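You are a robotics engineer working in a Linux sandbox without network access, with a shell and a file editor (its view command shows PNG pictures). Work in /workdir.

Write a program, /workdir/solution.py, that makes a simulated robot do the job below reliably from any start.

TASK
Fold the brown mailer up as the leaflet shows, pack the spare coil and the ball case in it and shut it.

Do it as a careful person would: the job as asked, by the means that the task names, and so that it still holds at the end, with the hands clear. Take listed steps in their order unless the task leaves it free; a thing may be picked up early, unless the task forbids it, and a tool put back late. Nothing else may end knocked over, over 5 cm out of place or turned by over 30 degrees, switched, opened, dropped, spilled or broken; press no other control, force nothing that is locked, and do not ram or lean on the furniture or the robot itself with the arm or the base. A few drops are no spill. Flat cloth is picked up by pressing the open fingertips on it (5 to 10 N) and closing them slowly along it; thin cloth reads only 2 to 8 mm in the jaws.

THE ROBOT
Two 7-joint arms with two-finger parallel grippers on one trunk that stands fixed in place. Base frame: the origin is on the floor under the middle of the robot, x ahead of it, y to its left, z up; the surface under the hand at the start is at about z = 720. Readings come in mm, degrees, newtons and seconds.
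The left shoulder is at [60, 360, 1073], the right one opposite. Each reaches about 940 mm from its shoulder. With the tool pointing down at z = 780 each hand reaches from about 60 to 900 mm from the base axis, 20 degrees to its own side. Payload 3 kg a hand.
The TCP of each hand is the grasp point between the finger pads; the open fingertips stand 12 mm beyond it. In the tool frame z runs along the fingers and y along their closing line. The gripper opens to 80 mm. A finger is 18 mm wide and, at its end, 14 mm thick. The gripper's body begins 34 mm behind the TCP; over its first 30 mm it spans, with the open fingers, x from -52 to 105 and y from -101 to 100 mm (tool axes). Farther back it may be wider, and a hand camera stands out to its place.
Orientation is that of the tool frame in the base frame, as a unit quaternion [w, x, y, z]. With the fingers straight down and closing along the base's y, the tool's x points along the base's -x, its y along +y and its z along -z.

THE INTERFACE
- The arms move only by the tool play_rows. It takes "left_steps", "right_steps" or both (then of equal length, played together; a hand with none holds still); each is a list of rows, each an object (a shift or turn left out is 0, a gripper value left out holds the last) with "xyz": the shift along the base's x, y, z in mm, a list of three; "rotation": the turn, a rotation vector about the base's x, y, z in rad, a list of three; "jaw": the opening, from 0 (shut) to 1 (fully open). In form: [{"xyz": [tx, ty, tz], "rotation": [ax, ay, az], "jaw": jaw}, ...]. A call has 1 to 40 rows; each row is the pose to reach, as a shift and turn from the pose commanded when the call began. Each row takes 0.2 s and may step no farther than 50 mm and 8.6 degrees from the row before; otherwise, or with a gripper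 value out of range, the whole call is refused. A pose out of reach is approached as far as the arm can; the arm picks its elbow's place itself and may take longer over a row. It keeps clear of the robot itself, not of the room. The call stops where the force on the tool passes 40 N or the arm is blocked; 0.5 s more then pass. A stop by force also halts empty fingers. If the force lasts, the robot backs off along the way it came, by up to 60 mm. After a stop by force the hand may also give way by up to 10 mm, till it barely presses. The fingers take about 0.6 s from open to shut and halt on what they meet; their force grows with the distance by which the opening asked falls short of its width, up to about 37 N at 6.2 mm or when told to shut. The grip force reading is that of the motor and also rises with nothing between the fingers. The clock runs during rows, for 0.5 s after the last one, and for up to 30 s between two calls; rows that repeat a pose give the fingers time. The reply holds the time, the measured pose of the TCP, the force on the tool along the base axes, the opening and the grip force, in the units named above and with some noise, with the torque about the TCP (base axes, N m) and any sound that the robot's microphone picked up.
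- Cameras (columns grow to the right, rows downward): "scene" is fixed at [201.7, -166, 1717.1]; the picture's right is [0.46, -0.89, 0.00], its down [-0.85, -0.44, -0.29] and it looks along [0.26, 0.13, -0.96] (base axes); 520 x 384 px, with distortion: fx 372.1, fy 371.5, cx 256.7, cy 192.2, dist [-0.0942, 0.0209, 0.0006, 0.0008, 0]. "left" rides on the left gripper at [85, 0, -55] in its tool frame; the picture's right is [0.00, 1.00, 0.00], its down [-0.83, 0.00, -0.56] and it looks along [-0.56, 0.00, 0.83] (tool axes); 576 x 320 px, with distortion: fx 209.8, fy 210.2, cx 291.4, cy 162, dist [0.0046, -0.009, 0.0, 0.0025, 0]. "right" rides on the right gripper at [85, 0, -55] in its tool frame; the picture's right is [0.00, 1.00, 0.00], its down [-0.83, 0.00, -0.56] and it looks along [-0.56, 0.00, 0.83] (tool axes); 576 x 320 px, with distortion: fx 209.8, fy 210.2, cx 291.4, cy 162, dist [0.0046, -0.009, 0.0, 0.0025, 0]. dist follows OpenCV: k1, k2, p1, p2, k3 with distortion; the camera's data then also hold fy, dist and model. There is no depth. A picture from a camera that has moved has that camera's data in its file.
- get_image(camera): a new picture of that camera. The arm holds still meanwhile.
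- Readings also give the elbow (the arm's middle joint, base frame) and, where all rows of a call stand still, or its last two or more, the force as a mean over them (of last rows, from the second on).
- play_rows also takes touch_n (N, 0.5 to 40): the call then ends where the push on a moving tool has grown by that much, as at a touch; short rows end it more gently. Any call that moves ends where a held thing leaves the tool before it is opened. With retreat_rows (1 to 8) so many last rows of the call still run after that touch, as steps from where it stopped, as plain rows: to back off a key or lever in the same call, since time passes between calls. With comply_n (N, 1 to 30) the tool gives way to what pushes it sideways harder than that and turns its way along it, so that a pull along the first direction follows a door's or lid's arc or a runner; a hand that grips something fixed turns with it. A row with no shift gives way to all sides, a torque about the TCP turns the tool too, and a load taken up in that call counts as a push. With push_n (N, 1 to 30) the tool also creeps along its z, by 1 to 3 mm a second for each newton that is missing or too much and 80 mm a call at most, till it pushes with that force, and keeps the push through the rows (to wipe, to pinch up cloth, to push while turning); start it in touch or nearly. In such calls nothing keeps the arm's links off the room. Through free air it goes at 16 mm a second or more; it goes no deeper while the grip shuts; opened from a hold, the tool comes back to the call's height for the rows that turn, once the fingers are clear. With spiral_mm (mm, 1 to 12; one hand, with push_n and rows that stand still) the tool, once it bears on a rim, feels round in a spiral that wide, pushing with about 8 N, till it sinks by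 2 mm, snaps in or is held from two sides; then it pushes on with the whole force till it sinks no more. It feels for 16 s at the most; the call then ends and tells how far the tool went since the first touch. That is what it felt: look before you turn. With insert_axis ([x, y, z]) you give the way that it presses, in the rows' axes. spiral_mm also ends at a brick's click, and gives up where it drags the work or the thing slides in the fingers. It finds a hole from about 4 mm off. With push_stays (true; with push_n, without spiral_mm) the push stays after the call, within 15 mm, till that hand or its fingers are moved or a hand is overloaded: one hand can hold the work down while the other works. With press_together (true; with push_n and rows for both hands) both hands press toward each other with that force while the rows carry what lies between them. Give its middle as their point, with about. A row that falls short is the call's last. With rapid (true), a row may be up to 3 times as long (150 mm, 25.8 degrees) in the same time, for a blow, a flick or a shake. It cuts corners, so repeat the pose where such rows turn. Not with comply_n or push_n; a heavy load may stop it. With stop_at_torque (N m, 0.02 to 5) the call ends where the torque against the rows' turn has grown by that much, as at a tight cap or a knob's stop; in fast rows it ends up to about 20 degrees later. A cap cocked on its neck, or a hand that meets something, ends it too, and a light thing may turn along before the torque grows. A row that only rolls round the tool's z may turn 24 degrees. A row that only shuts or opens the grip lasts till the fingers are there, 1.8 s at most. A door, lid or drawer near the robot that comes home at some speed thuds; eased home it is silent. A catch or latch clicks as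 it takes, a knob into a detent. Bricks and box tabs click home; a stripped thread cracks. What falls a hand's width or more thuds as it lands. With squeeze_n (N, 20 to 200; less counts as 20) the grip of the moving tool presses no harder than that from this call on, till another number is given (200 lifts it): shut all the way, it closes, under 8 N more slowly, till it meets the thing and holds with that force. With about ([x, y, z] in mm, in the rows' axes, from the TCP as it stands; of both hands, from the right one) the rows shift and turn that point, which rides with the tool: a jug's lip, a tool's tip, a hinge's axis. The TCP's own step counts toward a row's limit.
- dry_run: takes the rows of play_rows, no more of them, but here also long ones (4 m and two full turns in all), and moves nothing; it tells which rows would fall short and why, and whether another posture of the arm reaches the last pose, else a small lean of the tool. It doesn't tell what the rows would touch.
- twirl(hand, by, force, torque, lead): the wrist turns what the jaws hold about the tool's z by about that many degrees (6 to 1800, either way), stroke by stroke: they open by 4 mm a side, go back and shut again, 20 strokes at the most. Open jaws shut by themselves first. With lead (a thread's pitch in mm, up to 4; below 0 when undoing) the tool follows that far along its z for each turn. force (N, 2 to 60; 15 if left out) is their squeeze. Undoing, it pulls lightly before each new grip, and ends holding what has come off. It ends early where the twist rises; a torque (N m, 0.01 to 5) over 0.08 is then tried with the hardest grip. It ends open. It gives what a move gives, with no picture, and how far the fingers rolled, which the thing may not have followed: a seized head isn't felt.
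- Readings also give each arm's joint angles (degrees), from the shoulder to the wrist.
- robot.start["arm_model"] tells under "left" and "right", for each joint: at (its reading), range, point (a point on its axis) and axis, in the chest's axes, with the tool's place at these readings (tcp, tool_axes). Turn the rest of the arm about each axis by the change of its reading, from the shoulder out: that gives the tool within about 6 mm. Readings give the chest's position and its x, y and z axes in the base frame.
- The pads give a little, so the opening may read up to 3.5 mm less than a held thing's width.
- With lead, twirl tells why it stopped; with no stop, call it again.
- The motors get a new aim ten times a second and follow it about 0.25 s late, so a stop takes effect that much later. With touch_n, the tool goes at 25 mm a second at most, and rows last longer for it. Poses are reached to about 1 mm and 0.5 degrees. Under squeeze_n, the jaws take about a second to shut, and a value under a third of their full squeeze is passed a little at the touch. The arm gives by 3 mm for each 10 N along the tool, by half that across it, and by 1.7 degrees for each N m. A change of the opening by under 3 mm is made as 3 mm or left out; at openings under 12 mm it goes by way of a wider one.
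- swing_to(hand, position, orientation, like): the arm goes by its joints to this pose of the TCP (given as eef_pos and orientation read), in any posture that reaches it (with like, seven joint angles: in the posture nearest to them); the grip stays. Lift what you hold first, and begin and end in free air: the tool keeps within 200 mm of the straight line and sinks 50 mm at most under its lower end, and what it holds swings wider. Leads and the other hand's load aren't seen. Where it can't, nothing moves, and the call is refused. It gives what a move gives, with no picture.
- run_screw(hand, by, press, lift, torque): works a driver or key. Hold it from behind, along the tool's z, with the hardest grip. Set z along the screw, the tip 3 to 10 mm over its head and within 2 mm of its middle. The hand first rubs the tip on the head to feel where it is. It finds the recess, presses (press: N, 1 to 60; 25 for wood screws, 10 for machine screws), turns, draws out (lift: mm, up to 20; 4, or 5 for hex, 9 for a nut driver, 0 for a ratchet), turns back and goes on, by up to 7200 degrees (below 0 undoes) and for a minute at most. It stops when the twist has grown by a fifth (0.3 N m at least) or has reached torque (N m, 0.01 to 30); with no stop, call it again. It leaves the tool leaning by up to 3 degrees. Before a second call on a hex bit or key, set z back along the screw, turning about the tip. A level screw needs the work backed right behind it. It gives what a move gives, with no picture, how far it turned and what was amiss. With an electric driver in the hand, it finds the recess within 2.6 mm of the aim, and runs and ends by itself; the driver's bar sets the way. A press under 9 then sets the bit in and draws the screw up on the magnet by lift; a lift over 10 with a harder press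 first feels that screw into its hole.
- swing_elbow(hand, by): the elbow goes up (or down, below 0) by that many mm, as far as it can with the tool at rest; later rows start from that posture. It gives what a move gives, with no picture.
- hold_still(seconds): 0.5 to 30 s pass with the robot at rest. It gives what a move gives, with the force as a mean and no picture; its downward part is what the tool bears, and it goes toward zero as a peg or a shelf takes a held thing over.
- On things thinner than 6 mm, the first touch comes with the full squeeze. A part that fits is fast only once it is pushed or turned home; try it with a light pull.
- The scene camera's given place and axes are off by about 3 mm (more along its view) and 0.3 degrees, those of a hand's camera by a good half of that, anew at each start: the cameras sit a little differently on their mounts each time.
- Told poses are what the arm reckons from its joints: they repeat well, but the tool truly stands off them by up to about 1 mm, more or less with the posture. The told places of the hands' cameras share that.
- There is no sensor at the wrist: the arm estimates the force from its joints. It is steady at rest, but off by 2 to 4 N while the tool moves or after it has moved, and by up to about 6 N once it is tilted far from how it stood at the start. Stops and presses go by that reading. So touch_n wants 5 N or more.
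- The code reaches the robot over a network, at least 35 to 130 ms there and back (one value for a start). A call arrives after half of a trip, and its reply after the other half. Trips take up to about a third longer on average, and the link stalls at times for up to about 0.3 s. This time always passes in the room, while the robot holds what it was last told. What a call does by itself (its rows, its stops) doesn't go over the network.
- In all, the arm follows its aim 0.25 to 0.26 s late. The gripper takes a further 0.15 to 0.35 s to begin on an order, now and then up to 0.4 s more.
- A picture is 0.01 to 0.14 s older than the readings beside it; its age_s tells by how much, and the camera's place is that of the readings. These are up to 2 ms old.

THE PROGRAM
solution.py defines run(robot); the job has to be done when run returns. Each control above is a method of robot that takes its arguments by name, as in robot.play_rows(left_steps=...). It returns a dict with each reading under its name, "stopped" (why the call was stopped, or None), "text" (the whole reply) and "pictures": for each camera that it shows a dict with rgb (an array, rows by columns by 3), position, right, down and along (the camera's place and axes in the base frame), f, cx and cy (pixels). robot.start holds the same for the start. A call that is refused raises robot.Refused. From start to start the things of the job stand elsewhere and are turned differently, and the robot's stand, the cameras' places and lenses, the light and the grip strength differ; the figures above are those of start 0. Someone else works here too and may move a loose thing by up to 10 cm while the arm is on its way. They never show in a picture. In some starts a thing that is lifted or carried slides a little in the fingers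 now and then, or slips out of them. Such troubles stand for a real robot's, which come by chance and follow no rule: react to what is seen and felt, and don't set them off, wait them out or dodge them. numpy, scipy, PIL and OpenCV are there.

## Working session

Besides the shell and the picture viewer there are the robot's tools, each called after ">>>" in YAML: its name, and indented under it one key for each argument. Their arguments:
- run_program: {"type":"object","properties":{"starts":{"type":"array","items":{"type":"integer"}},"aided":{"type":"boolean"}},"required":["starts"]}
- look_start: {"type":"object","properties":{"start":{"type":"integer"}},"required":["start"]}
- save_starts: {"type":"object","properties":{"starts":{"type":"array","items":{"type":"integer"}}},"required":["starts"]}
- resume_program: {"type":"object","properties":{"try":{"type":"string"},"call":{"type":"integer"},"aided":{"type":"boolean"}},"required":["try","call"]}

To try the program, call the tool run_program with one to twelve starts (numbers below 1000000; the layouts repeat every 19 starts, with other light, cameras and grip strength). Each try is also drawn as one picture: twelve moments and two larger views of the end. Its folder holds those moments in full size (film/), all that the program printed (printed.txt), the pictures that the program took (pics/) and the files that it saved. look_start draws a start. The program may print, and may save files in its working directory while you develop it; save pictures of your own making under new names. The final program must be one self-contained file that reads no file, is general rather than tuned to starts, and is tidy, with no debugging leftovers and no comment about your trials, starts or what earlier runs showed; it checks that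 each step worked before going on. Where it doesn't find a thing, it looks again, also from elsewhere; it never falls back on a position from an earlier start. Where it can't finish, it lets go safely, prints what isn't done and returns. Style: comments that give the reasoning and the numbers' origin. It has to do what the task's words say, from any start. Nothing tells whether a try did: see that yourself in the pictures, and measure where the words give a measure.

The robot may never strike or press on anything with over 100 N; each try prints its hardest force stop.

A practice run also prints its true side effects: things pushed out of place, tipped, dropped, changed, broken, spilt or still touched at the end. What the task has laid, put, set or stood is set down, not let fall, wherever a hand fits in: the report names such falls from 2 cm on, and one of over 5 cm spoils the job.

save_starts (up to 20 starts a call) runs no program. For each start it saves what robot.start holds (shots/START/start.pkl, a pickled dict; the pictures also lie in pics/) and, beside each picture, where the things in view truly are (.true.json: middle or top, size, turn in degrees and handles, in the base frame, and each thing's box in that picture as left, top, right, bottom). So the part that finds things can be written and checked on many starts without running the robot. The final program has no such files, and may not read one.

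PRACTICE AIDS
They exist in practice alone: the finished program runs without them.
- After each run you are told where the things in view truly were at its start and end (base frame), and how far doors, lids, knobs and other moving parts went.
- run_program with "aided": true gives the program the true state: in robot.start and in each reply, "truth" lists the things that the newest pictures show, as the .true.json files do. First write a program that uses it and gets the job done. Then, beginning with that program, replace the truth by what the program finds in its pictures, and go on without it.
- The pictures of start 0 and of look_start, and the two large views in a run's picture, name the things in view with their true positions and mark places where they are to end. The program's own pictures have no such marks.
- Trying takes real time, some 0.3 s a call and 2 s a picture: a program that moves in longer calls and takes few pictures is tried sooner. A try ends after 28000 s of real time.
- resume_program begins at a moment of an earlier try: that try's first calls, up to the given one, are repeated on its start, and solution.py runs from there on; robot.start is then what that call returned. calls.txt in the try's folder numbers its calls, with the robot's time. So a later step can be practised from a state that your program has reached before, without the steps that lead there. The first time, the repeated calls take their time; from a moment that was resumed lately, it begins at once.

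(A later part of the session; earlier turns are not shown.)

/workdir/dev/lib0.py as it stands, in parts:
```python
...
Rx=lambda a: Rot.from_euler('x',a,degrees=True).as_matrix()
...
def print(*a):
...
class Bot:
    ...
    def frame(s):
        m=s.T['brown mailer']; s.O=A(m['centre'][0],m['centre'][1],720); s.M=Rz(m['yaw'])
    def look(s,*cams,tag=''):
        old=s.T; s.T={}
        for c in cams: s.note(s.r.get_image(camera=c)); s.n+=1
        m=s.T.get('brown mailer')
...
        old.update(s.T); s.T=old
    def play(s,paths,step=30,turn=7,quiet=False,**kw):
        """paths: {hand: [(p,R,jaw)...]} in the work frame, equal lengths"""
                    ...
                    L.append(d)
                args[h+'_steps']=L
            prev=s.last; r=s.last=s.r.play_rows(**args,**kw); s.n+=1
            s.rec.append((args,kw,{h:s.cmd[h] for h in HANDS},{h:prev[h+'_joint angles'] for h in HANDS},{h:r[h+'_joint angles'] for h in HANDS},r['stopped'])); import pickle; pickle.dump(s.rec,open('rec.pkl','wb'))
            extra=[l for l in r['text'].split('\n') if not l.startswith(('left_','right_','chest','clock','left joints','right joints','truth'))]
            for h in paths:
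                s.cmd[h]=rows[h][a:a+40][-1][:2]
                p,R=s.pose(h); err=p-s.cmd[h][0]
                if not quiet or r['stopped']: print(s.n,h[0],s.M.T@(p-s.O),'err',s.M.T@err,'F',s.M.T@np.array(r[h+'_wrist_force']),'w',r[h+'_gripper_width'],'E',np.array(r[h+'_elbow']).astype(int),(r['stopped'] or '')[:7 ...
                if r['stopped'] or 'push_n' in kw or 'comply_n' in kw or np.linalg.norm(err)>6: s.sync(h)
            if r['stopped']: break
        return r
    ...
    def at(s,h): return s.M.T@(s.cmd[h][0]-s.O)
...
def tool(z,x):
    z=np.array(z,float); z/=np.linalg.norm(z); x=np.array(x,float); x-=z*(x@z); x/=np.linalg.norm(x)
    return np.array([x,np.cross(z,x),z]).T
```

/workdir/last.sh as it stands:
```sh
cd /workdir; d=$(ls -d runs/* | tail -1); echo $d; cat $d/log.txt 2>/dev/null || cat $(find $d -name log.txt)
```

```bash
cd /workdir; ./last.sh | cut -c1-200
```

```text
runs/011_start9
2 r [-30.1  29.9  17.2] err [-0.1 -0.1  8.2] F [ 7.   1.5 17.9] w 0.0 E [ 292 -195 1231]  
3 l [  30.8 -121.3   12.3] err [ 0.8 -3.3  0.6] F [ 0.8 -9.6  4.4] w 0.0 E [ 253  253 1313]  
4 l [  30.3 -102.    52. ] err [ 0.3 -0.6  0.3] F [ 1.6  0.7 -1. ] w 0.0 E [ 216  250 1338]  
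  LOOK  5 ([506.0, 96.0, 721.0], -167.0, 0) {'fw': 9.4}
  LOOK rel 7 ([506.0, 97.0, 721.0], -167.0, 0) {'fw': 9.4}
8 l [  32.1 -138.6   14.5] err [  2.1 -24.8  -9.4] F [ 1.1 -0.1  0.3] w 0.0 E [ 295  399 1296] stopped in row 5 (left hand): the force on the tool passed its limit a 
  LOOK  9 ([506.0, 97.0, 722.0], -167.0, 0) {'fw': 9.4}
10 l [ 30.4 -91.6  31.1] err [0.4 0.2 0.2] F [ 0.4 -2.1  0.2] w 0.0 E [ 305  465 1260]  
  LOOK  11 ([508.0, 95.0, 722.0], -167.0, 0) {'fw': 8.7}
  LOOK rel 13 ([508.0, 95.0, 721.0], -167.0, 0) {'fw': 8.7}
14 l [ 31.2 -81.2  30.8] err [ 1.2  0.3 -0.1] F [-0.4 -1.4  0.1] w 0.0 E [ 310  460 1258]  
  LOOK  15 ([508.0, 94.0, 721.0], -167.0, 0) {'fw': 8.5}
  LOOK rel 17 ([508.0, 94.0, 721.0], -167.0, 0) {'fw': 7.7}
18 l [ 30.8 -76.7  40.6] err [ 0.8  0.  -0.3] F [-0.  -1.7  0.7] w 0.0 E [ 304  453 1269]  
  LOOK  19 ([509.0, 94.0, 721.0], -167.0, 0) {'fw': 7.7}
  LOOK rel 21 ([509.0, 94.0, 721.0], -167.0, 0) {'fw': 7.7}
22 l [ 30.4 -67.3  40.7] err [ 0.4  0.4 -0.2] F [ 0.5 -0.9  0.3] w 0.0 E [ 308  446 1268]  
  LOOK  23 ([509.0, 95.0, 721.0], -167.0, 0) {'fw': 7.7}
  LOOK rel 25 ([509.0, 95.0, 721.0], -167.0, 0) {'fw': 6.6}
26 l [ 30.9 -68.3  37.7] err [ 0.9 -9.5 -3.2] F [ 1.  -1.2  0.6] w 0.0 E [ 310  448 1264] stopped in row 12 (left hand): the arm was blocked (arm near the other 
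  LOOK  27 ([511.0, 88.0, 721.0], -167.0, 0) {'fw': 7.6}
  LOOK rel 29 ([511.0, 89.0, 721.0], -167.0, 0) {'fw': 7.6}
30 l [ 29.6 -69.2  34.2] err [ -0.4 -20.6  -6.7] F [ 1.  -1.9 -0.2] w 0.0 E [ 312  450 1261] stopped in row 11 (left hand): the arm was blocked (arm near the other 
  LOOK  31 ([511.0, 86.0, 721.0], -166.0, 0) {'fw': 7.6}
  LOOK rel 33 ([511.0, 86.0, 721.0], -166.0, 0) {'fw': 7.6}
34 l [ 29.3 -70.   31.8] err [ -0.7 -35.2  -9.1] F [-0.9 -0.6  1. ] w 0.0 E [ 313  450 1258] stopped in row 11 (left hand): the arm was blocked (arm near the other 
  LOOK  35 ([512.0, 83.0, 721.0], -165.0, 0) {'fw': 7.6}
  LOOK rel 37 ([511.0, 85.0, 721.0], -165.0, 0) {'fw': 7.6}
  LOOK  38 ([511.0, 85.0, 722.0], -165.0, 0) {'fw': 7.7}
  LOOK  40 ([511.0, 85.0, 721.0], -165.0, 0) {'fw': 7.7}
```

```bash
cd /workdir; cat > dev/kin.py <<'E'
import numpy as np
from scipy.spatial.transform import Rotation as Rot
def rotm(a,t):
    K=np.array([[0,-a[2],a[1]],[a[2],0,-a[0]],[-a[1],a[0],0]]); return np.eye(3)+np.sin(t)*K+(1-np.cos(t))*K@K
class Arm:
    def __init__(s,start,h):
        m=start['arm_model'][h]; c=np.array(start['chest position'])
        s.at=np.array(m['at']); s.P=np.array(m['point'])+c; s.A=np.array(m['axis']); s.A/=np.linalg.norm(s.A,axis=1)[:,None]
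        s.tcp=np.array(m['tcp'])+c; s.R=np.array(m['tool_axes']).T; s.lim=np.array(m['range'])
    def fk(s,q):
        R=np.eye(3); t=np.zeros(3); P=[]; A=[]; F=[]
        for i in range(7):
            p=R@s.P[i]+t; a=R@s.A[i]; P.append(p); A.append(a)
            Q=rotm(a,np.radians(q[i]-s.at[i])); R=Q@R; t=Q@(t-p)+p; F.append((R,t))
        return R@s.tcp+t,R@s.R,np.array(P),np.array(A)
    def follow(s,q,p,R,W=np.ones(7),n=3):
        q=np.array(q,float)
        for _ in range(n):
            t,Q,P,A=s.fk(q); J=np.vstack([np.cross(A,t-P).T/1000,A.T])
            e=np.r_[(p-t)/1000,Rot.from_matrix(R@Q.T).as_rotvec()]
            q+=np.degrees(W*(J.T@np.linalg.solve((J*W)@J.T+1e-5*np.eye(6),e)))
        return q
E
python3 - <<'E'
import sys; sys.path.insert(0,'dev')
from kin import *
import pickle,glob
np.set_printoptions(precision=1,suppress=True,linewidth=170)
st=pickle.load(open('shots/9/start.pkl','rb'))
rec=pickle.load(open(glob.glob('runs/011*/rec.pkl')[0],'rb'))
arms={h:Arm(st,h) for h in('left','right')}
for args,kw,cmd,q0,q1,stop in rec[:9]+rec[14:17]:
    if stop: print(stop)
    for k,rows in args.items():
        h=k[:-6]; q=np.array(q0[h]); p0,R0=cmd[h]; pp=(p0,R0)
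        for r in rows:
            for f in (.5,1):
                p=p0+r['xyz']; R=Rot.from_rotvec(r['rotation']).as_matrix()@R0
                q=arms[h].follow(q,pp[0]+(p-pp[0])*f,Rot.from_rotvec(f*Rot.from_matrix(R@pp[1].T).as_rotvec()).as_matrix()@pp[1])
            pp=(p,R)
        print(h[0],len(rows),np.array(q1[h]),'pred-real',q-q1[h],'fk',arms[h].fk(q1[h])[0]-p)
E
```

```text
r 21 [ 32.4  46.    9.4 106.4  30.5  21.5  89.4] pred-real [ 0.1  0.   0.   0.1  0.5 -0.2 -0.2] fk [ 0.9 -0.5  0.6]
l 21 [ 23.4  26.4  -1.8 149.4   9.1   4.4 113.5] pred-real [-10.2   0.1   4.7  -0.5 -24.9   0.4  19. ] fk [-1.7  0.4 -0.6]
r 6 [ 32.5  46.5   9.4 106.1  30.5  21.2  89.3] pred-real [-0.3  1.1  0.4 -0.4  0.3 -0.7 -0.4] fk [0.9 0.2 8.3]
l 6 [ 30.7  27.8  -5.1 147.3  22.7   5.6 104.6] pred-real [ -5.9  -0.2   3.4   0.4 -13.2  -0.9  10.2] fk [-0.9  3.3  0.4]
l 7 [ 40.4  21.3 -12.9 147.9  22.8  12.1 107.1] pred-real [-2.6 -0.2  2.   0.2 -3.4 -0.3  2.5] fk [0.3 0.4 0.5]
l 3 [ 30.4  27.2  -5.3 148.3  28.2   5.2  98.6] pred-real [ 0.2  0.  -0.2 -0.1 -0.3  0.2  0.3] fk [-0.9  0.6 -0.3]
stopped in row 5 (left hand): the force on the tool passed its limit at 40 N (the readings are from after the stop); the commanded pose is now the measured one
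l 10 [-22.7  35.   40.5 149.1  49.1  -6.5  62.5] pred-real [-19.3  10.7  12.    2.2 -19.2  -3.8   7.4] fk [-6.6 24.4 -9.3]
l 10 [-38.2  45.7  55.7 148.1  46.4 -10.7  59.1] pred-real [-0.3  0.1  0.   0.  -0.3  0.3 -0.1] fk [ 0.2 -0.4  0.2]
l 7 [-45.5  46.1  54.7 150.9  43.6  -9.5  55. ] pred-real [-0.1  0.  -0.2 -0.2 -0.2  0.4 -0.2] fk [-1.  -0.7  0.6]
l 12 [-36.4  46.2  55.6 147.3  47.  -11.2  59.7] pred-real [-0.3 -0.  -0.  -0.1 -0.3  0.4 -0.1] fk [-1.3 -0.9 -0.3]
stopped in row 12 (left hand): the arm was blocked (arm near the other arm); the commanded pose is now the measured one
l 12 [-34.5  45.   56.  146.6  48.3 -10.7  60.8] pred-real [ 1.5 -0.5 -0.1 -0.8  0.4  0.6  0.9] fk [-2.8  9.4 -3.4]
l 7 [-41.4  47.3  54.7 149.   44.9 -11.   56.4] pred-real [-0.2  0.1  0.  -0.1 -0.1  0.3 -0.1] fk [-0.2  0.2  0.2]
stopped in row 11 (left hand): the arm was blocked (arm near the other arm); the commanded pose is now the measured one
l 14 [-34.4  45.6  55.6 146.3  48.1 -10.9  60.4] pred-real [ 3.3 -0.9 -0.1 -1.5  1.2  0.6  1.9] fk [-3.9 20.4 -6.4]
```

```bash
cd /workdir; sed -i "s/(r\['stopped'\] or '')\[:70\]/(r['stopped'] or '').split(';')[0]/" dev/lib0.py
cat > dev/e1.py <<'E'
def run(robot):
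    b=Bot(robot); b.frame()
    Dl=tool([0,-.42,-.906],[0,1,0])
    def fin(y,z,lean=0,x=25):
        R=Rx(lean)@tool([0,0,-1],[0,-1,0])
        return (A(x,y,z)-R@A(-9,0,12),R)
    D=fin(0,0,0)[1]
    b.play({'left':[([-25,70,150],Dl,0),([-25,38,30],Dl),([-25,38,20],Dl)],'right':[([30,-200,150],D,0),fin(-122,15,0),fin(-122,4,0)]},quiet=True)
    b.play({'left':[([-25,38,9],Dl)]},step=2)
    b.play({'right':[fin(-117,-0.3,0),fin(-109,-0.3,0)]},step=3)
    def arc(a,r=56.5,dz=0):
        t=np.radians(a); return fin(-52.4-r*np.cos(t),-.3+r*np.sin(t)+dz,0)
    b.play({'right':[arc(x) for x in (5,10,15,20,25)]})
    b.look('right')
    b.play({'right':[fin(-125,25,0),fin(-125,1,0)]},quiet=True)
    b.look('right',tag='rel')
    def poke(a,h=25):
        t=np.radians(a); return fin(-52.4-1.5/np.sin(t)-(h-1.5)/np.tan(t),h)
    b.play({'right':[fin(-117,0.5),fin(-110,0.5)]+[arc(x,58,-7) for x in (10,17,24,31,38,45)]},step=5); b.look('right')
    b.play({'right':[fin(-125,25)]},step=8,quiet=True); b.look('right',tag='rel')
    b.play({'right':[fin(-125,10),fin(-105,10),fin(-95,25)]},step=8,quiet=True); b.look('right')
    for a in (90,100,110,120,130):
        b.play({'right':[poke(a,35)]},step=5); b.look('right')
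        b.play({'right':[fin(-115,25)]},step=8,quiet=True); b.look('right',tag='rel')
    robot.hold_still(seconds=10); b.look('right')
    robot.hold_still(seconds=30); b.look('right','scene')
E
cat dev/lib0.py dev/e1.py > solution.py
```

```text
(no output)
```

>>> run_program:
  starts: [2]
  aided: true

```text
start 2: the program ran to its end; ended at 92 s after 38 calls; force stops 1, the hardest at 40 N; side effects: spares is still touched; picture: runs/012_start2/film.png
truly, at the start (base frame, mm): brown mailer middle [567.0, -53.0, 721.0], turned 11.0 degrees; spare coil middle [656.0, 315.0, 729.0], turned -148.0 degrees; brown mailer inside top [566.0, -49.0, 723.0], turned 11.0 degrees; ball case middle [467.0, -215.0, 729.0], turned 171.0 degrees; brown mailer tuck flap middle [523.0, 185.0, 721.0], turned to -0.0 degrees (shut 90.0, open 0.0); brown mailer lid middle [537.0, 109.0, 721.0], turned to -0.0 degrees (shut 90.0, open 0.0); brown mailer right lid wing middle [634.0, 127.0, 721.0], turned to 0.0 degrees (shut 90.0, open 0.0); brown mailer left lid wing middle [439.0, 91.0, 721.0], turned to 0.0 degrees (shut 90.0, open 0.0); brown mailer back wall middle [552.0, 29.0, 721.0], turned to -0.0 degrees (shut 90.0, open 0.0); brown mailer left front ear middle [476.0, -153.0, 721.0], turned to -0.0 degrees (shut 90.0, open 0.0); brown mailer right back ear middle [658.0, 47.0, 721.0], turned to 0.0 degrees (shut 90.0, open 0.0); brown mailer front wall middle [582.0, -134.0, 721.0], turned to 0.0 degrees (shut 90.0, open 0.0); brown mailer left back ear middle [446.0, 8.0, 721.0], turned to 0.0 degrees (shut 90.0, open 0.0); brown mailer left outer wall middle [450.0, -74.0, 721.0], turned to -0.0 degrees (shut 90.0, open 0.0); brown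 mailer left wall top middle [417.0, -81.0, 721.0], turned to 0.0 degrees (shut 90.0, open 0.0); brown mailer right front ear middle [688.0, -113.0, 721.0], turned to -0.0 degrees (shut 90.0, open 0.0)
truly, at the end (base frame, mm): brown mailer middle [568.0, -45.0, 721.0], turned 12.0 degrees; spare coil middle [656.0, 315.0, 729.0], turned -148.0 degrees; brown mailer inside top [567.0, -41.0, 723.0], turned 12.0 degrees; ball case middle [467.0, -215.0, 729.0], turned 171.0 degrees; brown mailer back wall middle [550.0, 36.0, 721.0], turned to 0.0 degrees (shut 90.0, open 0.0); brown mailer front wall middle [586.0, -126.0, 722.0], turned to 0.4 degrees (shut 90.0, open 0.0); brown mailer left back ear middle [445.0, 11.0, 722.0], turned to 0.1 degrees (shut 90.0, open 0.0); brown mailer left outer wall middle [452.0, -71.0, 722.0], turned to 0.1 degrees (shut 90.0, open 0.0); brown mailer right front ear middle [691.0, -102.0, 722.0], turned to 0.0 degrees (shut 90.0, open 0.0); brown mailer left wall top middle [419.0, -78.0, 722.0], turned to -0.0 degrees (shut 90.0, open 0.0); brown mailer lid middle [533.0, 116.0, 722.0], turned to 0.0 degrees (shut 90.0, open 0.0); brown mailer left front ear middle [480.0, -148.0, 722.0], turned to 0.0 degrees (shut 90.0, open 0.0); brown mailer right back ear middle [656.0, 58.0, 722.0], turned to 0.0 degrees (shut 90.0, open 0.0); brown mailer right outer wall middle [684.0, -20.0, 721.0], turned to 0.0 degrees (shut 90.0, open 0.0); brown mailer left lid wing middle [436.0, 94.0, 722.0], turned to 0.1 degrees (shut 90.0, open 0.0); brown mailer left inner wall middle [386.0, -85.0, 722.0], turned to -0.0 degrees (shut 90.0, open 0.0)
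truly, parts that move: brown mailer tuck flap turns from 90 (shut) to 0 (open) degrees: -0 at the start, -0 to -0 on the way, -0 at the end; brown mailer lid turns from 90 (shut) to 0 (open) degrees: -0 at the start, -0 to 0.1 on the way, 0 at the end; brown mailer right lid wing turns from 90 (shut) to 0 (open) degrees: 0 at the start, 0 to 0 on the way, 0 at the end; brown mailer left lid wing turns from 90 (shut) to 0 (open) degrees: 0 at the start, 0 to 0.1 on the way, 0.1 at the end; brown mailer back wall turns from 90 (shut) to 0 (open) degrees: -0 at the start, -0 to 2.5 on the way, 0 at the end; brown mailer left front ear turns from 90 (shut) to 0 (open) degrees: -0 at the start, -0 to -0 on the way, 0 at the end; brown mailer right back ear turns from 90 (shut) to 0 (open) degrees: 0 at the start, 0 to 0 on the way, 0 at the end; brown mailer front wall turns from 90 (shut) to 0 (open) degrees: 0 at the start, 0 to 14.7 on the way, 0.4 at the end
```

```bash
cd /workdir; ./last.sh | cut -c1-200
```

```text
runs/012_start2
2 l [-25.   38.3  17.5] err [0.  0.3 8.5] F [-4.6  3.6 17.5] w 0.0 E [ 325  267 1239]  
3 r [  25.1 -122.1   12.2] err [ 0.1 -4.1  0.5] F [-1.3 -8.8 -0.6] w 0.0 E [ 324 -298 1256]  
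4 r [  25.7 -118.3   35.5] err [ 0.7 -5.7 -0.1] F [ -0.1 -10.9  -2.1] w 0.0 E [ 313 -299 1270]  
  LOOK  5 ([568.0, -51.0, 724.0], 11.0, 2) {'bw': 2.5, 'fw': 14.7}
6 r [  24.2 -122.2   34.9] err [-0.8 11.8 21.9] F [-1.1  0.5  1.8] w 0.0 E [ 312 -304 1271] stopped in row 2 (left hand): the force on the tool passed its limit at 40 N (the readings are from after th
  LOOK rel 7 ([569.0, -52.0, 721.0], 11.0, 0) {}
8 r [  25.3 -100.8   46.6] err [0.3 1.6 0.9] F [-0.9  1.7  1.3] w 0.0 E [ 307 -296 1276]  
  LOOK  9 ([568.0, -45.0, 721.0], 12.0, 0) {}
  LOOK rel 11 ([568.0, -45.0, 721.0], 12.0, 0) {}
  LOOK  13 ([568.0, -45.0, 721.0], 12.0, 0) {}
14 r [ 24.7 -62.   47.8] err [-0.3  0.9  0.8] F [-0.   1.3  0.5] w 0.0 E [ 306 -282 1273]  
  LOOK  15 ([568.0, -45.0, 721.0], 12.0, 0) {}
  LOOK rel 17 ([568.0, -45.0, 721.0], 12.0, 0) {}
18 r [ 25.3 -55.4  48. ] err [0.3 1.6 1. ] F [-1.   0.6 -0.1] w 0.0 E [ 306 -280 1271]  
  LOOK  19 ([568.0, -45.0, 721.0], 12.0, 0) {}
  LOOK rel 21 ([568.0, -45.0, 721.0], 12.0, 0) {}
22 r [ 25.1 -49.6  47.9] err [0.1 1.2 0.9] F [-0.2 -0.4 -0.2] w 0.0 E [ 305 -275 1271]  
  LOOK  23 ([568.0, -45.0, 721.0], 12.0, 0) {}
  LOOK rel 25 ([568.0, -45.0, 721.0], 12.0, 0) {}
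26 r [ 25.4 -42.7  47.8] err [0.4 1.1 0.8] F [-2.  -0.1  1.7] w 0.0 E [ 311 -284 1268]  
  LOOK  27 ([568.0, -45.0, 721.0], 12.0, 0) {}
  LOOK rel 29 ([568.0, -45.0, 721.0], 12.0, 0) {}
30 r [ 25.4 -34.   47.6] err [0.4 1.3 0.6] F [-0.9  0.7  0.1] w 0.0 E [ 317 -295 1264]  
  LOOK  31 ([568.0, -45.0, 721.0], 12.0, 0) {}
  LOOK rel 33 ([568.0, -45.0, 721.0], 12.0, 0) {}
  LOOK  34 ([568.0, -45.0, 721.0], 12.0, 0) {}
  LOOK  36 ([568.0, -45.0, 721.0], 12.0, 0) {}
```

```bash
cd /workdir && ls && cat dev/lib0.py && cat dev/e1.py && cat last.sh && cat mont.py
```

```text
a.png
dev
geo.py
last.sh
m1.png
m2.png
mont.py
pics
runs
shots
solution.py
start0
import numpy as np
from scipy.spatial.transform import Rotation as Rot
np.set_printoptions(precision=1,suppress=True,linewidth=160)
def R_of(q): return Rot.from_quat([q[1],q[2],q[3],q[0]]).as_matrix()
Rx=lambda a: Rot.from_euler('x',a,degrees=True).as_matrix()
Ry=lambda a: Rot.from_euler('y',a,degrees=True).as_matrix()
Rz=lambda a: Rot.from_euler('z',a,degrees=True).as_matrix()
DOWN=np.diag([-1.,1,-1])
A=lambda *a: np.array(a,float)
HANDS=('left','right')
LOG=open('log.txt','w')
def print(*a):
    LOG.write(' '.join(str(x) for x in a)+'\n'); LOG.flush()
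class Bot:
    def __init__(s,robot):
        s.r=robot; s.last=robot.start; s.cmd={}; s.T={}; s.n=0; s.rec=[]
        for h in HANDS: s.sync(h)
        s.note(robot.start)
        s.O=A(0,0,720); s.M=np.eye(3)
    def pose(s,h): return np.array(s.last[h+'_eef_pos']),R_of(s.last[h+'_orientation'])
    def sync(s,h): s.cmd[h]=s.pose(h)
    def note(s,r):
        t=r.get('truth')
        if t:
            for x in (t['things'] if isinstance(t,dict) else t): s.T[x['name'].replace('brown mailer ','')]=x
    def frame(s):
        m=s.T['brown mailer']; s.O=A(m['centre'][0],m['centre'][1],720); s.M=Rz(m['yaw'])
    def look(s,*cams,tag=''):
        old=s.T; s.T={}
        for c in cams: s.note(s.r.get_image(camera=c)); s.n+=1
        m=s.T.get('brown mailer')
        print('  LOOK',tag,s.n,(m['centre'],m['yaw'],m['tilt']) if m else None,{''.join(w[0] for w in k.split()):v['now'] for k,v in sorted(s.T.items()) if 'now' in v and abs(v['now'])>0.5})
        old.update(s.T); s.T=old
    def play(s,paths,step=30,turn=7,quiet=False,**kw):
        """paths: {hand: [(p,R,jaw)...]} in the work frame, equal lengths"""
        rows={h:[] for h in paths}; cur={h:s.cmd[h] for h in paths}
        for i in range(len(next(iter(paths.values())))):
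            tg={h:(s.O+s.M@np.array(paths[h][i][0],float),s.M@paths[h][i][1]) for h in paths}
            n=max(1,int(np.ceil(max(max(np.linalg.norm(tg[h][0]-cur[h][0])/step,np.degrees(Rot.from_matrix(tg[h][1]@cur[h][1].T).magnitude())/turn) for h in paths))))
            for h in paths:
                rv=Rot.from_matrix(tg[h][1]@cur[h][1].T).as_rotvec()
                for k in range(1,n+1):
                    rows[h].append((cur[h][0]+(tg[h][0]-cur[h][0])*k/n,Rot.from_rotvec(rv*k/n).as_matrix()@cur[h][1],paths[h][i][2] if len(paths[h][i])>2 else None))
                cur[h]=tg[h]
        N=len(next(iter(rows.values())))
        for a in range(0,N,40):
            args={}
            for h in paths:
                p0,R0=s.cmd[h]; L=[]
                for p,R,j in rows[h][a:a+40]:
                    d={'xyz':[float(v) for v in p-p0],'rotation':[float(v) for v in Rot.from_matrix(R@R0.T).as_rotvec()]}
                    if j is not None: d['jaw']=float(j)/80
                    L.append(d)
                args[h+'_steps']=L
            prev=s.last; r=s.last=s.r.play_rows(**args,**kw); s.n+=1
            s.rec.append((args,kw,{h:s.cmd[h] for h in HANDS},{h:prev[h+'_joint angles'] for h in HANDS},{h:r[h+'_joint angles'] for h in HANDS},r['stopped'])); import pickle; pickle.dump(s.rec,open('rec.pkl','wb'))
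            extra=[l for l in r['text'].split('\n') if not l.startswith(('left_','right_','chest','clock','left joints','right joints','truth'))]
            for h in paths:
                s.cmd[h]=rows[h][a:a+40][-1][:2]
                p,R=s.pose(h); err=p-s.cmd[h][0]
                if not quiet or r['stopped']: print(s.n,h[0],s.M.T@(p-s.O),'err',s.M.T@err,'F',s.M.T@np.array(r[h+'_wrist_force']),'w',r[h+'_gripper_width'],'E',np.array(r[h+'_elbow']).astype(int),(r['stopped'] or '').split(';')[0],[e[:150] for e in extra if not e.startswith(('stop','hardest'))] or '')
                if r['stopped'] or 'push_n' in kw or 'comply_n' in kw or np.linalg.norm(err)>6: s.sync(h)
            if r['stopped']: break
        return r
    def go(s,h,p,R=None,jaw=None,**kw):
        if R is None: R=s.M.T@s.cmd[h][1]
        return s.play({h:[(p,R,jaw)]},**kw)
    def at(s,h): return s.M.T@(s.cmd[h][0]-s.O)
    def rot(s,h): return s.M.T@s.cmd[h][1]
    def by(s,h,d,**kw): return s.go(h,s.at(h)+d,**kw)
def tool(z,x):
    z=np.array(z,float); z/=np.linalg.norm(z); x=np.array(x,float); x-=z*(x@z); x/=np.linalg.norm(x)
    return np.array([x,np.cross(z,x),z]).T
def run(robot):
    b=Bot(robot); b.frame()
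    Dl=tool([0,-.42,-.906],[0,1,0])
    def fin(y,z,lean=0,x=25):
        R=Rx(lean)@tool([0,0,-1],[0,-1,0])
        return (A(x,y,z)-R@A(-9,0,12),R)
    D=fin(0,0,0)[1]
    b.play({'left':[([-25,70,150],Dl,0),([-25,38,30],Dl),([-25,38,20],Dl)],'right':[([30,-200,150],D,0),fin(-122,15,0),fin(-122,4,0)]},quiet=True)
    b.play({'left':[([-25,38,9],Dl)]},step=2)
    b.play({'right':[fin(-117,-0.3,0),fin(-109,-0.3,0)]},step=3)
    def arc(a,r=56.5,dz=0):
        t=np.radians(a); return fin(-52.4-r*np.cos(t),-.3+r*np.sin(t)+dz,0)
    b.play({'right':[arc(x) for x in (5,10,15,20,25)]})
    b.look('right')
    b.play({'right':[fin(-125,25,0),fin(-125,1,0)]},quiet=True)
    b.look('right',tag='rel')
    def poke(a,h=25):
        t=np.radians(a); return fin(-52.4-1.5/np.sin(t)-(h-1.5)/np.tan(t),h)
    b.play({'right':[fin(-117,0.5),fin(-110,0.5)]+[arc(x,58,-7) for x in (10,17,24,31,38,45)]},step=5); b.look('right')
    b.play({'right':[fin(-125,25)]},step=8,quiet=True); b.look('right',tag='rel')
    b.play({'right':[fin(-125,10),fin(-105,10),fin(-95,25)]},step=8,quiet=True); b.look('right')
    for a in (90,100,110,120,130):
        b.play({'right':[poke(a,35)]},step=5); b.look('right')
        b.play({'right':[fin(-115,25)]},step=8,quiet=True); b.look('right',tag='rel')
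    robot.hold_still(seconds=10); b.look('right')
    robot.hold_still(seconds=30); b.look('right','scene')
cd /workdir; d=$(ls -d runs/* | tail -1); echo $d; cat $d/log.txt 2>/dev/null || cat $(find $d -name log.txt)
import sys,glob
from PIL import Image, ImageDraw
def mont(fs,out,cols=3,scale=1,rot=True):
    w,h=int(576*scale),int(384*scale) if any('scene' in f for f in fs) else int(320*scale)
    W=Image.new('RGB',(w*cols,h*((len(fs)+cols-1)//cols)))
    for i,f in enumerate(fs):
        im=Image.open(f).convert('RGB')
        if rot and 'scene' not in f and 'film' not in f: im=im.rotate(180)
        if scale!=1: im=im.resize((int(im.width*scale),int(im.height*scale)),Image.BICUBIC)
        ImageDraw.Draw(im).text((3,3),f.split('/')[-1],fill=(255,255,0))
        W.paste(im,(w*(i%cols),h*(i//cols)))
    W.save(out)
if __name__=='__main__':
    d=sorted(glob.glob('runs/*'))[-1] if sys.argv[1]=='last' else glob.glob('runs/%s*'%sys.argv[1])[0]
    fs=[f for f in sorted(glob.glob(d+'/pics/*.png')) if '/000_' not in f]
    a,b=(int(sys.argv[2]),int(sys.argv[3])) if len(sys.argv)>3 else (0,len(fs))
    cols=int(sys.argv[4]) if len(sys.argv)>4 else 3
    sc=float(sys.argv[5]) if len(sys.argv)>5 else 1
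    print(d,len(fs)); mont(fs[a:b],sys.argv[6] if len(sys.argv)>6 else 'm1.png',cols,sc)
```

View /workdir/start0/pics/000_scene.png

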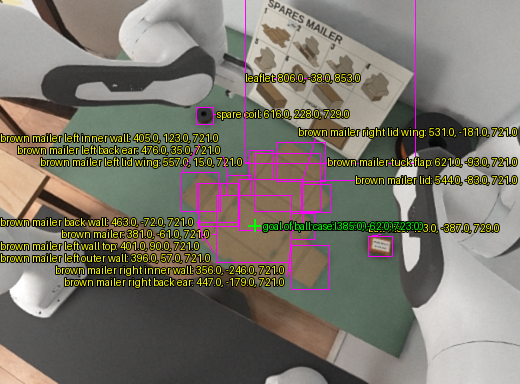

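```bash
cd /workdir && ls runs && ./last.sh && cat runs/011*/log.txt && python3 - <<'E'
import json,glob
for i in range(19):
    t=json.load(open(glob.glob(f'shots/{i}/pics/*scene.true.json')[0]))
    th=t['things'] if isinstance(t,dict) else t
    d={x['name']:x for x in th}
    print(i,[(k[:12],d[k].get('centre'),d[k].get('yaw')) for k in d if k in('brown mailer','spare coil','ball case','leaflet')])
E
```

```text
002_start0
003_start0
004_start0
005_start0
006_start0
007_start5
008_start5
009_start5
010_start9
011_start9
012_start2
runs/012_start2
2 l [-25.   38.3  17.5] err [0.  0.3 8.5] F [-4.6  3.6 17.5] w 0.0 E [ 325  267 1239]  
3 r [  25.1 -122.1   12.2] err [ 0.1 -4.1  0.5] F [-1.3 -8.8 -0.6] w 0.0 E [ 324 -298 1256]  
4 r [  25.7 -118.3   35.5] err [ 0.7 -5.7 -0.1] F [ -0.1 -10.9  -2.1] w 0.0 E [ 313 -299 1270]  
  LOOK  5 ([568.0, -51.0, 724.0], 11.0, 2) {'bw': 2.5, 'fw': 14.7}
6 r [  24.2 -122.2   34.9] err [-0.8 11.8 21.9] F [-1.1  0.5  1.8] w 0.0 E [ 312 -304 1271] stopped in row 2 (left hand): the force on the tool passed its limit at 40 N (the readings are from after the stop) 
  LOOK rel 7 ([569.0, -52.0, 721.0], 11.0, 0) {}
8 r [  25.3 -100.8   46.6] err [0.3 1.6 0.9] F [-0.9  1.7  1.3] w 0.0 E [ 307 -296 1276]  
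  LOOK  9 ([568.0, -45.0, 721.0], 12.0, 0) {}
  LOOK rel 11 ([568.0, -45.0, 721.0], 12.0, 0) {}
  LOOK  13 ([568.0, -45.0, 721.0], 12.0, 0) {}
14 r [ 24.7 -62.   47.8] err [-0.3  0.9  0.8] F [-0.   1.3  0.5] w 0.0 E [ 306 -282 1273]  
  LOOK  15 ([568.0, -45.0, 721.0], 12.0, 0) {}
  LOOK rel 17 ([568.0, -45.0, 721.0], 12.0, 0) {}
18 r [ 25.3 -55.4  48. ] err [0.3 1.6 1. ] F [-1.   0.6 -0.1] w 0.0 E [ 306 -280 1271]  
  LOOK  19 ([568.0, -45.0, 721.0], 12.0, 0) {}
  LOOK rel 21 ([568.0, -45.0, 721.0], 12.0, 0) {}
22 r [ 25.1 -49.6  47.9] err [0.1 1.2 0.9] F [-0.2 -0.4 -0.2] w 0.0 E [ 305 -275 1271]  
  LOOK  23 ([568.0, -45.0, 721.0], 12.0, 0) {}
  LOOK rel 25 ([568.0, -45.0, 721.0], 12.0, 0) {}
26 r [ 25.4 -42.7  47.8] err [0.4 1.1 0.8] F [-2.  -0.1  1.7] w 0.0 E [ 311 -284 1268]  
  LOOK  27 ([568.0, -45.0, 721.0], 12.0, 0) {}
  LOOK rel 29 ([568.0, -45.0, 721.0], 12.0, 0) {}
30 r [ 25.4 -34.   47.6] err [0.4 1.3 0.6] F [-0.9  0.7  0.1] w 0.0 E [ 317 -295 1264]  
  LOOK  31 ([568.0, -45.0, 721.0], 12.0, 0) {}
  LOOK rel 33 ([568.0, -45.0, 721.0], 12.0, 0) {}
  LOOK  34 ([568.0, -45.0, 721.0], 12.0, 0) {}
  LOOK  36 ([568.0, -45.0, 721.0], 12.0, 0) {}
2 r [-30.1  29.9  17.2] err [-0.1 -0.1  8.2] F [ 7.   1.5 17.9] w 0.0 E [ 292 -195 1231]  
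3 l [  30.8 -121.3   12.3] err [ 0.8 -3.3  0.6] F [ 0.8 -9.6  4.4] w 0.0 E [ 253  253 1313]  
4 l [  30.3 -102.    52. ] err [ 0.3 -0.6  0.3] F [ 1.6  0.7 -1. ] w 0.0 E [ 216  250 1338]  
  LOOK  5 ([506.0, 96.0, 721.0], -167.0, 0) {'fw': 9.4}
  LOOK rel 7 ([506.0, 97.0, 721.0], -167.0, 0) {'fw': 9.4}
8 l [  32.1 -138.6   14.5] err [  2.1 -24.8  -9.4] F [ 1.1 -0.1  0.3] w 0.0 E [ 295  399 1296] stopped in row 5 (left hand): the force on the tool passed its limit a 
  LOOK  9 ([506.0, 97.0, 722.0], -167.0, 0) {'fw': 9.4}
10 l [ 30.4 -91.6  31.1] err [0.4 0.2 0.2] F [ 0.4 -2.1  0.2] w 0.0 E [ 305  465 1260]  
  LOOK  11 ([508.0, 95.0, 722.0], -167.0, 0) {'fw': 8.7}
  LOOK rel 13 ([508.0, 95.0, 721.0], -167.0, 0) {'fw': 8.7}
14 l [ 31.2 -81.2  30.8] err [ 1.2  0.3 -0.1] F [-0.4 -1.4  0.1] w 0.0 E [ 310  460 1258]  
  LOOK  15 ([508.0, 94.0, 721.0], -167.0, 0) {'fw': 8.5}
  LOOK rel 17 ([508.0, 94.0, 721.0], -167.0, 0) {'fw': 7.7}
18 l [ 30.8 -76.7  40.6] err [ 0.8  0.  -0.3] F [-0.  -1.7  0.7] w 0.0 E [ 304  453 1269]  
  LOOK  19 ([509.0, 94.0, 721.0], -167.0, 0) {'fw': 7.7}
  LOOK rel 21 ([509.0, 94.0, 721.0], -167.0, 0) {'fw': 7.7}
22 l [ 30.4 -67.3  40.7] err [ 0.4  0.4 -0.2] F [ 0.5 -0.9  0.3] w 0.0 E [ 308  446 1268]  
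  LOOK  23 ([509.0, 95.0, 721.0], -167.0, 0) {'fw': 7.7}
  LOOK rel 25 ([509.0, 95.0, 721.0], -167.0, 0) {'fw': 6.6}
26 l [ 30.9 -68.3  37.7] err [ 0.9 -9.5 -3.2] F [ 1.  -1.2  0.6] w 0.0 E [ 310  448 1264] stopped in row 12 (left hand): the arm was blocked (arm near the other 
  LOOK  27 ([511.0, 88.0, 721.0], -167.0, 0) {'fw': 7.6}
  LOOK rel 29 ([511.0, 89.0, 721.0], -167.0, 0) {'fw': 7.6}
30 l [ 29.6 -69.2  34.2] err [ -0.4 -20.6  -6.7] F [ 1.  -1.9 -0.2] w 0.0 E [ 312  450 1261] stopped in row 11 (left hand): the arm was blocked (arm near the other 
  LOOK  31 ([511.0, 86.0, 721.0], -166.0, 0) {'fw': 7.6}
  LOOK rel 33 ([511.0, 86.0, 721.0], -166.0, 0) {'fw': 7.6}
34 l [ 29.3 -70.   31.8] err [ -0.7 -35.2  -9.1] F [-0.9 -0.6  1. ] w 0.0 E [ 313  450 1258] stopped in row 11 (left hand): the arm was blocked (arm near the other 
  LOOK  35 ([512.0, 83.0, 721.0], -165.0, 0) {'fw': 7.6}
  LOOK rel 37 ([511.0, 85.0, 721.0], -165.0, 0) {'fw': 7.6}
  LOOK  38 ([511.0, 85.0, 722.0], -165.0, 0) {'fw': 7.7}
  LOOK  40 ([511.0, 85.0, 721.0], -165.0, 0) {'fw': 7.7}
0 [('brown mailer', [381.0, -61.0, 721.0], -98.0), ('spare coil', [616.0, 228.0, 729.0], 70.0), ('ball case', [493.0, -387.0, 729.0], -76.0), ('leaflet', [806.0, -38.0, 853.0], -97.0)]
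1 [('brown mailer', [446.0, 64.0, 721.0], -103.0), ('spare coil', [523.0, 398.0, 729.0], 75.0), ('ball case', [646.0, -158.0, 729.0], 46.0), ('leaflet', [861.0, 2.0, 853.0], -95.0)]
2 [('brown mailer', [567.0, -53.0, 721.0], 11.0), ('spare coil', [656.0, 315.0, 729.0], -148.0), ('ball case', [467.0, -215.0, 729.0], 171.0)]
3 [('brown mailer', [471.0, -26.0, 721.0], 53.0), ('spare coil', [541.0, 336.0, 729.0], 53.0), ('ball case', [444.0, -322.0, 729.0], -93.0), ('leaflet', [808.0, 69.0, 853.0], -94.0)]
4 [('brown mailer', [593.0, 95.0, 721.0], 88.0), ('spare coil', [722.0, 269.0, 729.0], 142.0), ('ball case', [458.0, -235.0, 729.0], -19.0)]
5 [('brown mailer', [447.0, -53.0, 721.0], -8.0), ('spare coil', [482.0, 386.0, 729.0], -85.0), ('ball case', [458.0, -287.0, 729.0], 129.0), ('leaflet', [820.0, 39.0, 853.0], -89.0)]
6 [('brown mailer', [710.0, 143.0, 721.0], 104.0), ('spare coil', [676.0, 418.0, 729.0], -150.0), ('ball case', [708.0, -247.0, 729.0], -167.0)]
7 [('brown mailer', [521.0, 25.0, 721.0], -95.0), ('spare coil', [614.0, 223.0, 729.0], -171.0), ('ball case', [662.0, -241.0, 729.0], -132.0)]
8 [('brown mailer', [508.0, 38.0, 721.0], -168.0), ('spare coil', [549.0, 324.0, 729.0], 80.0), ('ball case', [539.0, -274.0, 729.0], -93.0)]
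9 [('brown mailer', [504.0, 99.0, 721.0], -169.0), ('spare coil', [509.0, 328.0, 729.0], -87.0), ('ball case', [554.0, -368.0, 729.0], -57.0)]
10 [('brown mailer', [530.0, 34.0, 721.0], 170.0), ('spare coil', [583.0, 333.0, 729.0], -48.0), ('ball case', [619.0, -319.0, 729.0], 13.0)]
11 [('brown mailer', [504.0, -37.0, 721.0], 26.0), ('spare coil', [603.0, 268.0, 729.0], 33.0), ('ball case', [537.0, -367.0, 729.0], 96.0)]
12 [('brown mailer', [412.0, 16.0, 721.0], -78.0), ('spare coil', [576.0, 246.0, 729.0], 111.0), ('ball case', [616.0, -269.0, 729.0], 99.0)]
13 [('brown mailer', [593.0, 75.0, 721.0], -132.0), ('spare coil', [721.0, 412.0, 729.0], -151.0), ('ball case', [704.0, -171.0, 729.0], 99.0)]
14 [('brown mailer', [573.0, 5.0, 721.0], -142.0), ('spare coil', [497.0, 309.0, 729.0], 108.0), ('ball case', [630.0, -276.0, 729.0], 145.0)]
15 [('brown mailer', [491.0, 86.0, 721.0], -125.0), ('spare coil', [633.0, 281.0, 729.0], -51.0), ('ball case', [600.0, -195.0, 729.0], -172.0)]
16 [('brown mailer', [635.0, -32.0, 721.0], 71.0), ('spare coil', [893.0, 382.0, 729.0], 63.0), ('ball case', [795.0, -177.0, 729.0], -162.0)]
17 [('brown mailer', [377.0, 141.0, 721.0], -85.0), ('spare coil', [579.0, 300.0, 729.0], -76.0), ('ball case', [642.0, -284.0, 729.0], 172.0)]
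18 [('brown mailer', [485.0, 96.0, 721.0], 116.0), ('spare coil', [576.0, 362.0, 729.0], -66.0), ('ball case', [702.0, -296.0, 729.0], 25.0)]
```

```bash
cd /workdir && sed -i 's/\[-25,70,150\],Dl,0),(\[-25,38,30\],Dl),(\[-25,38,20\],Dl)/[-25,60,150],Dl,0),([-25,15,30],Dl),([-25,15,20],Dl)/; s/(\[-25,38,9\],Dl)/([-25,15,10],Dl)/' dev/e1.py && cat dev/lib0.py dev/e1.py > solution.py && grep -n "25,15" solution.py
```

```text
81:    b.play({'left':[([-25,60,150],Dl,0),([-25,15,30],Dl),([-25,15,20],Dl)],'right':[([30,-200,150],D,0),fin(-122,15,0),fin(-122,4,0)]},quiet=True)
82:    b.play({'left':[([-25,15,10],Dl)]},step=2)
```

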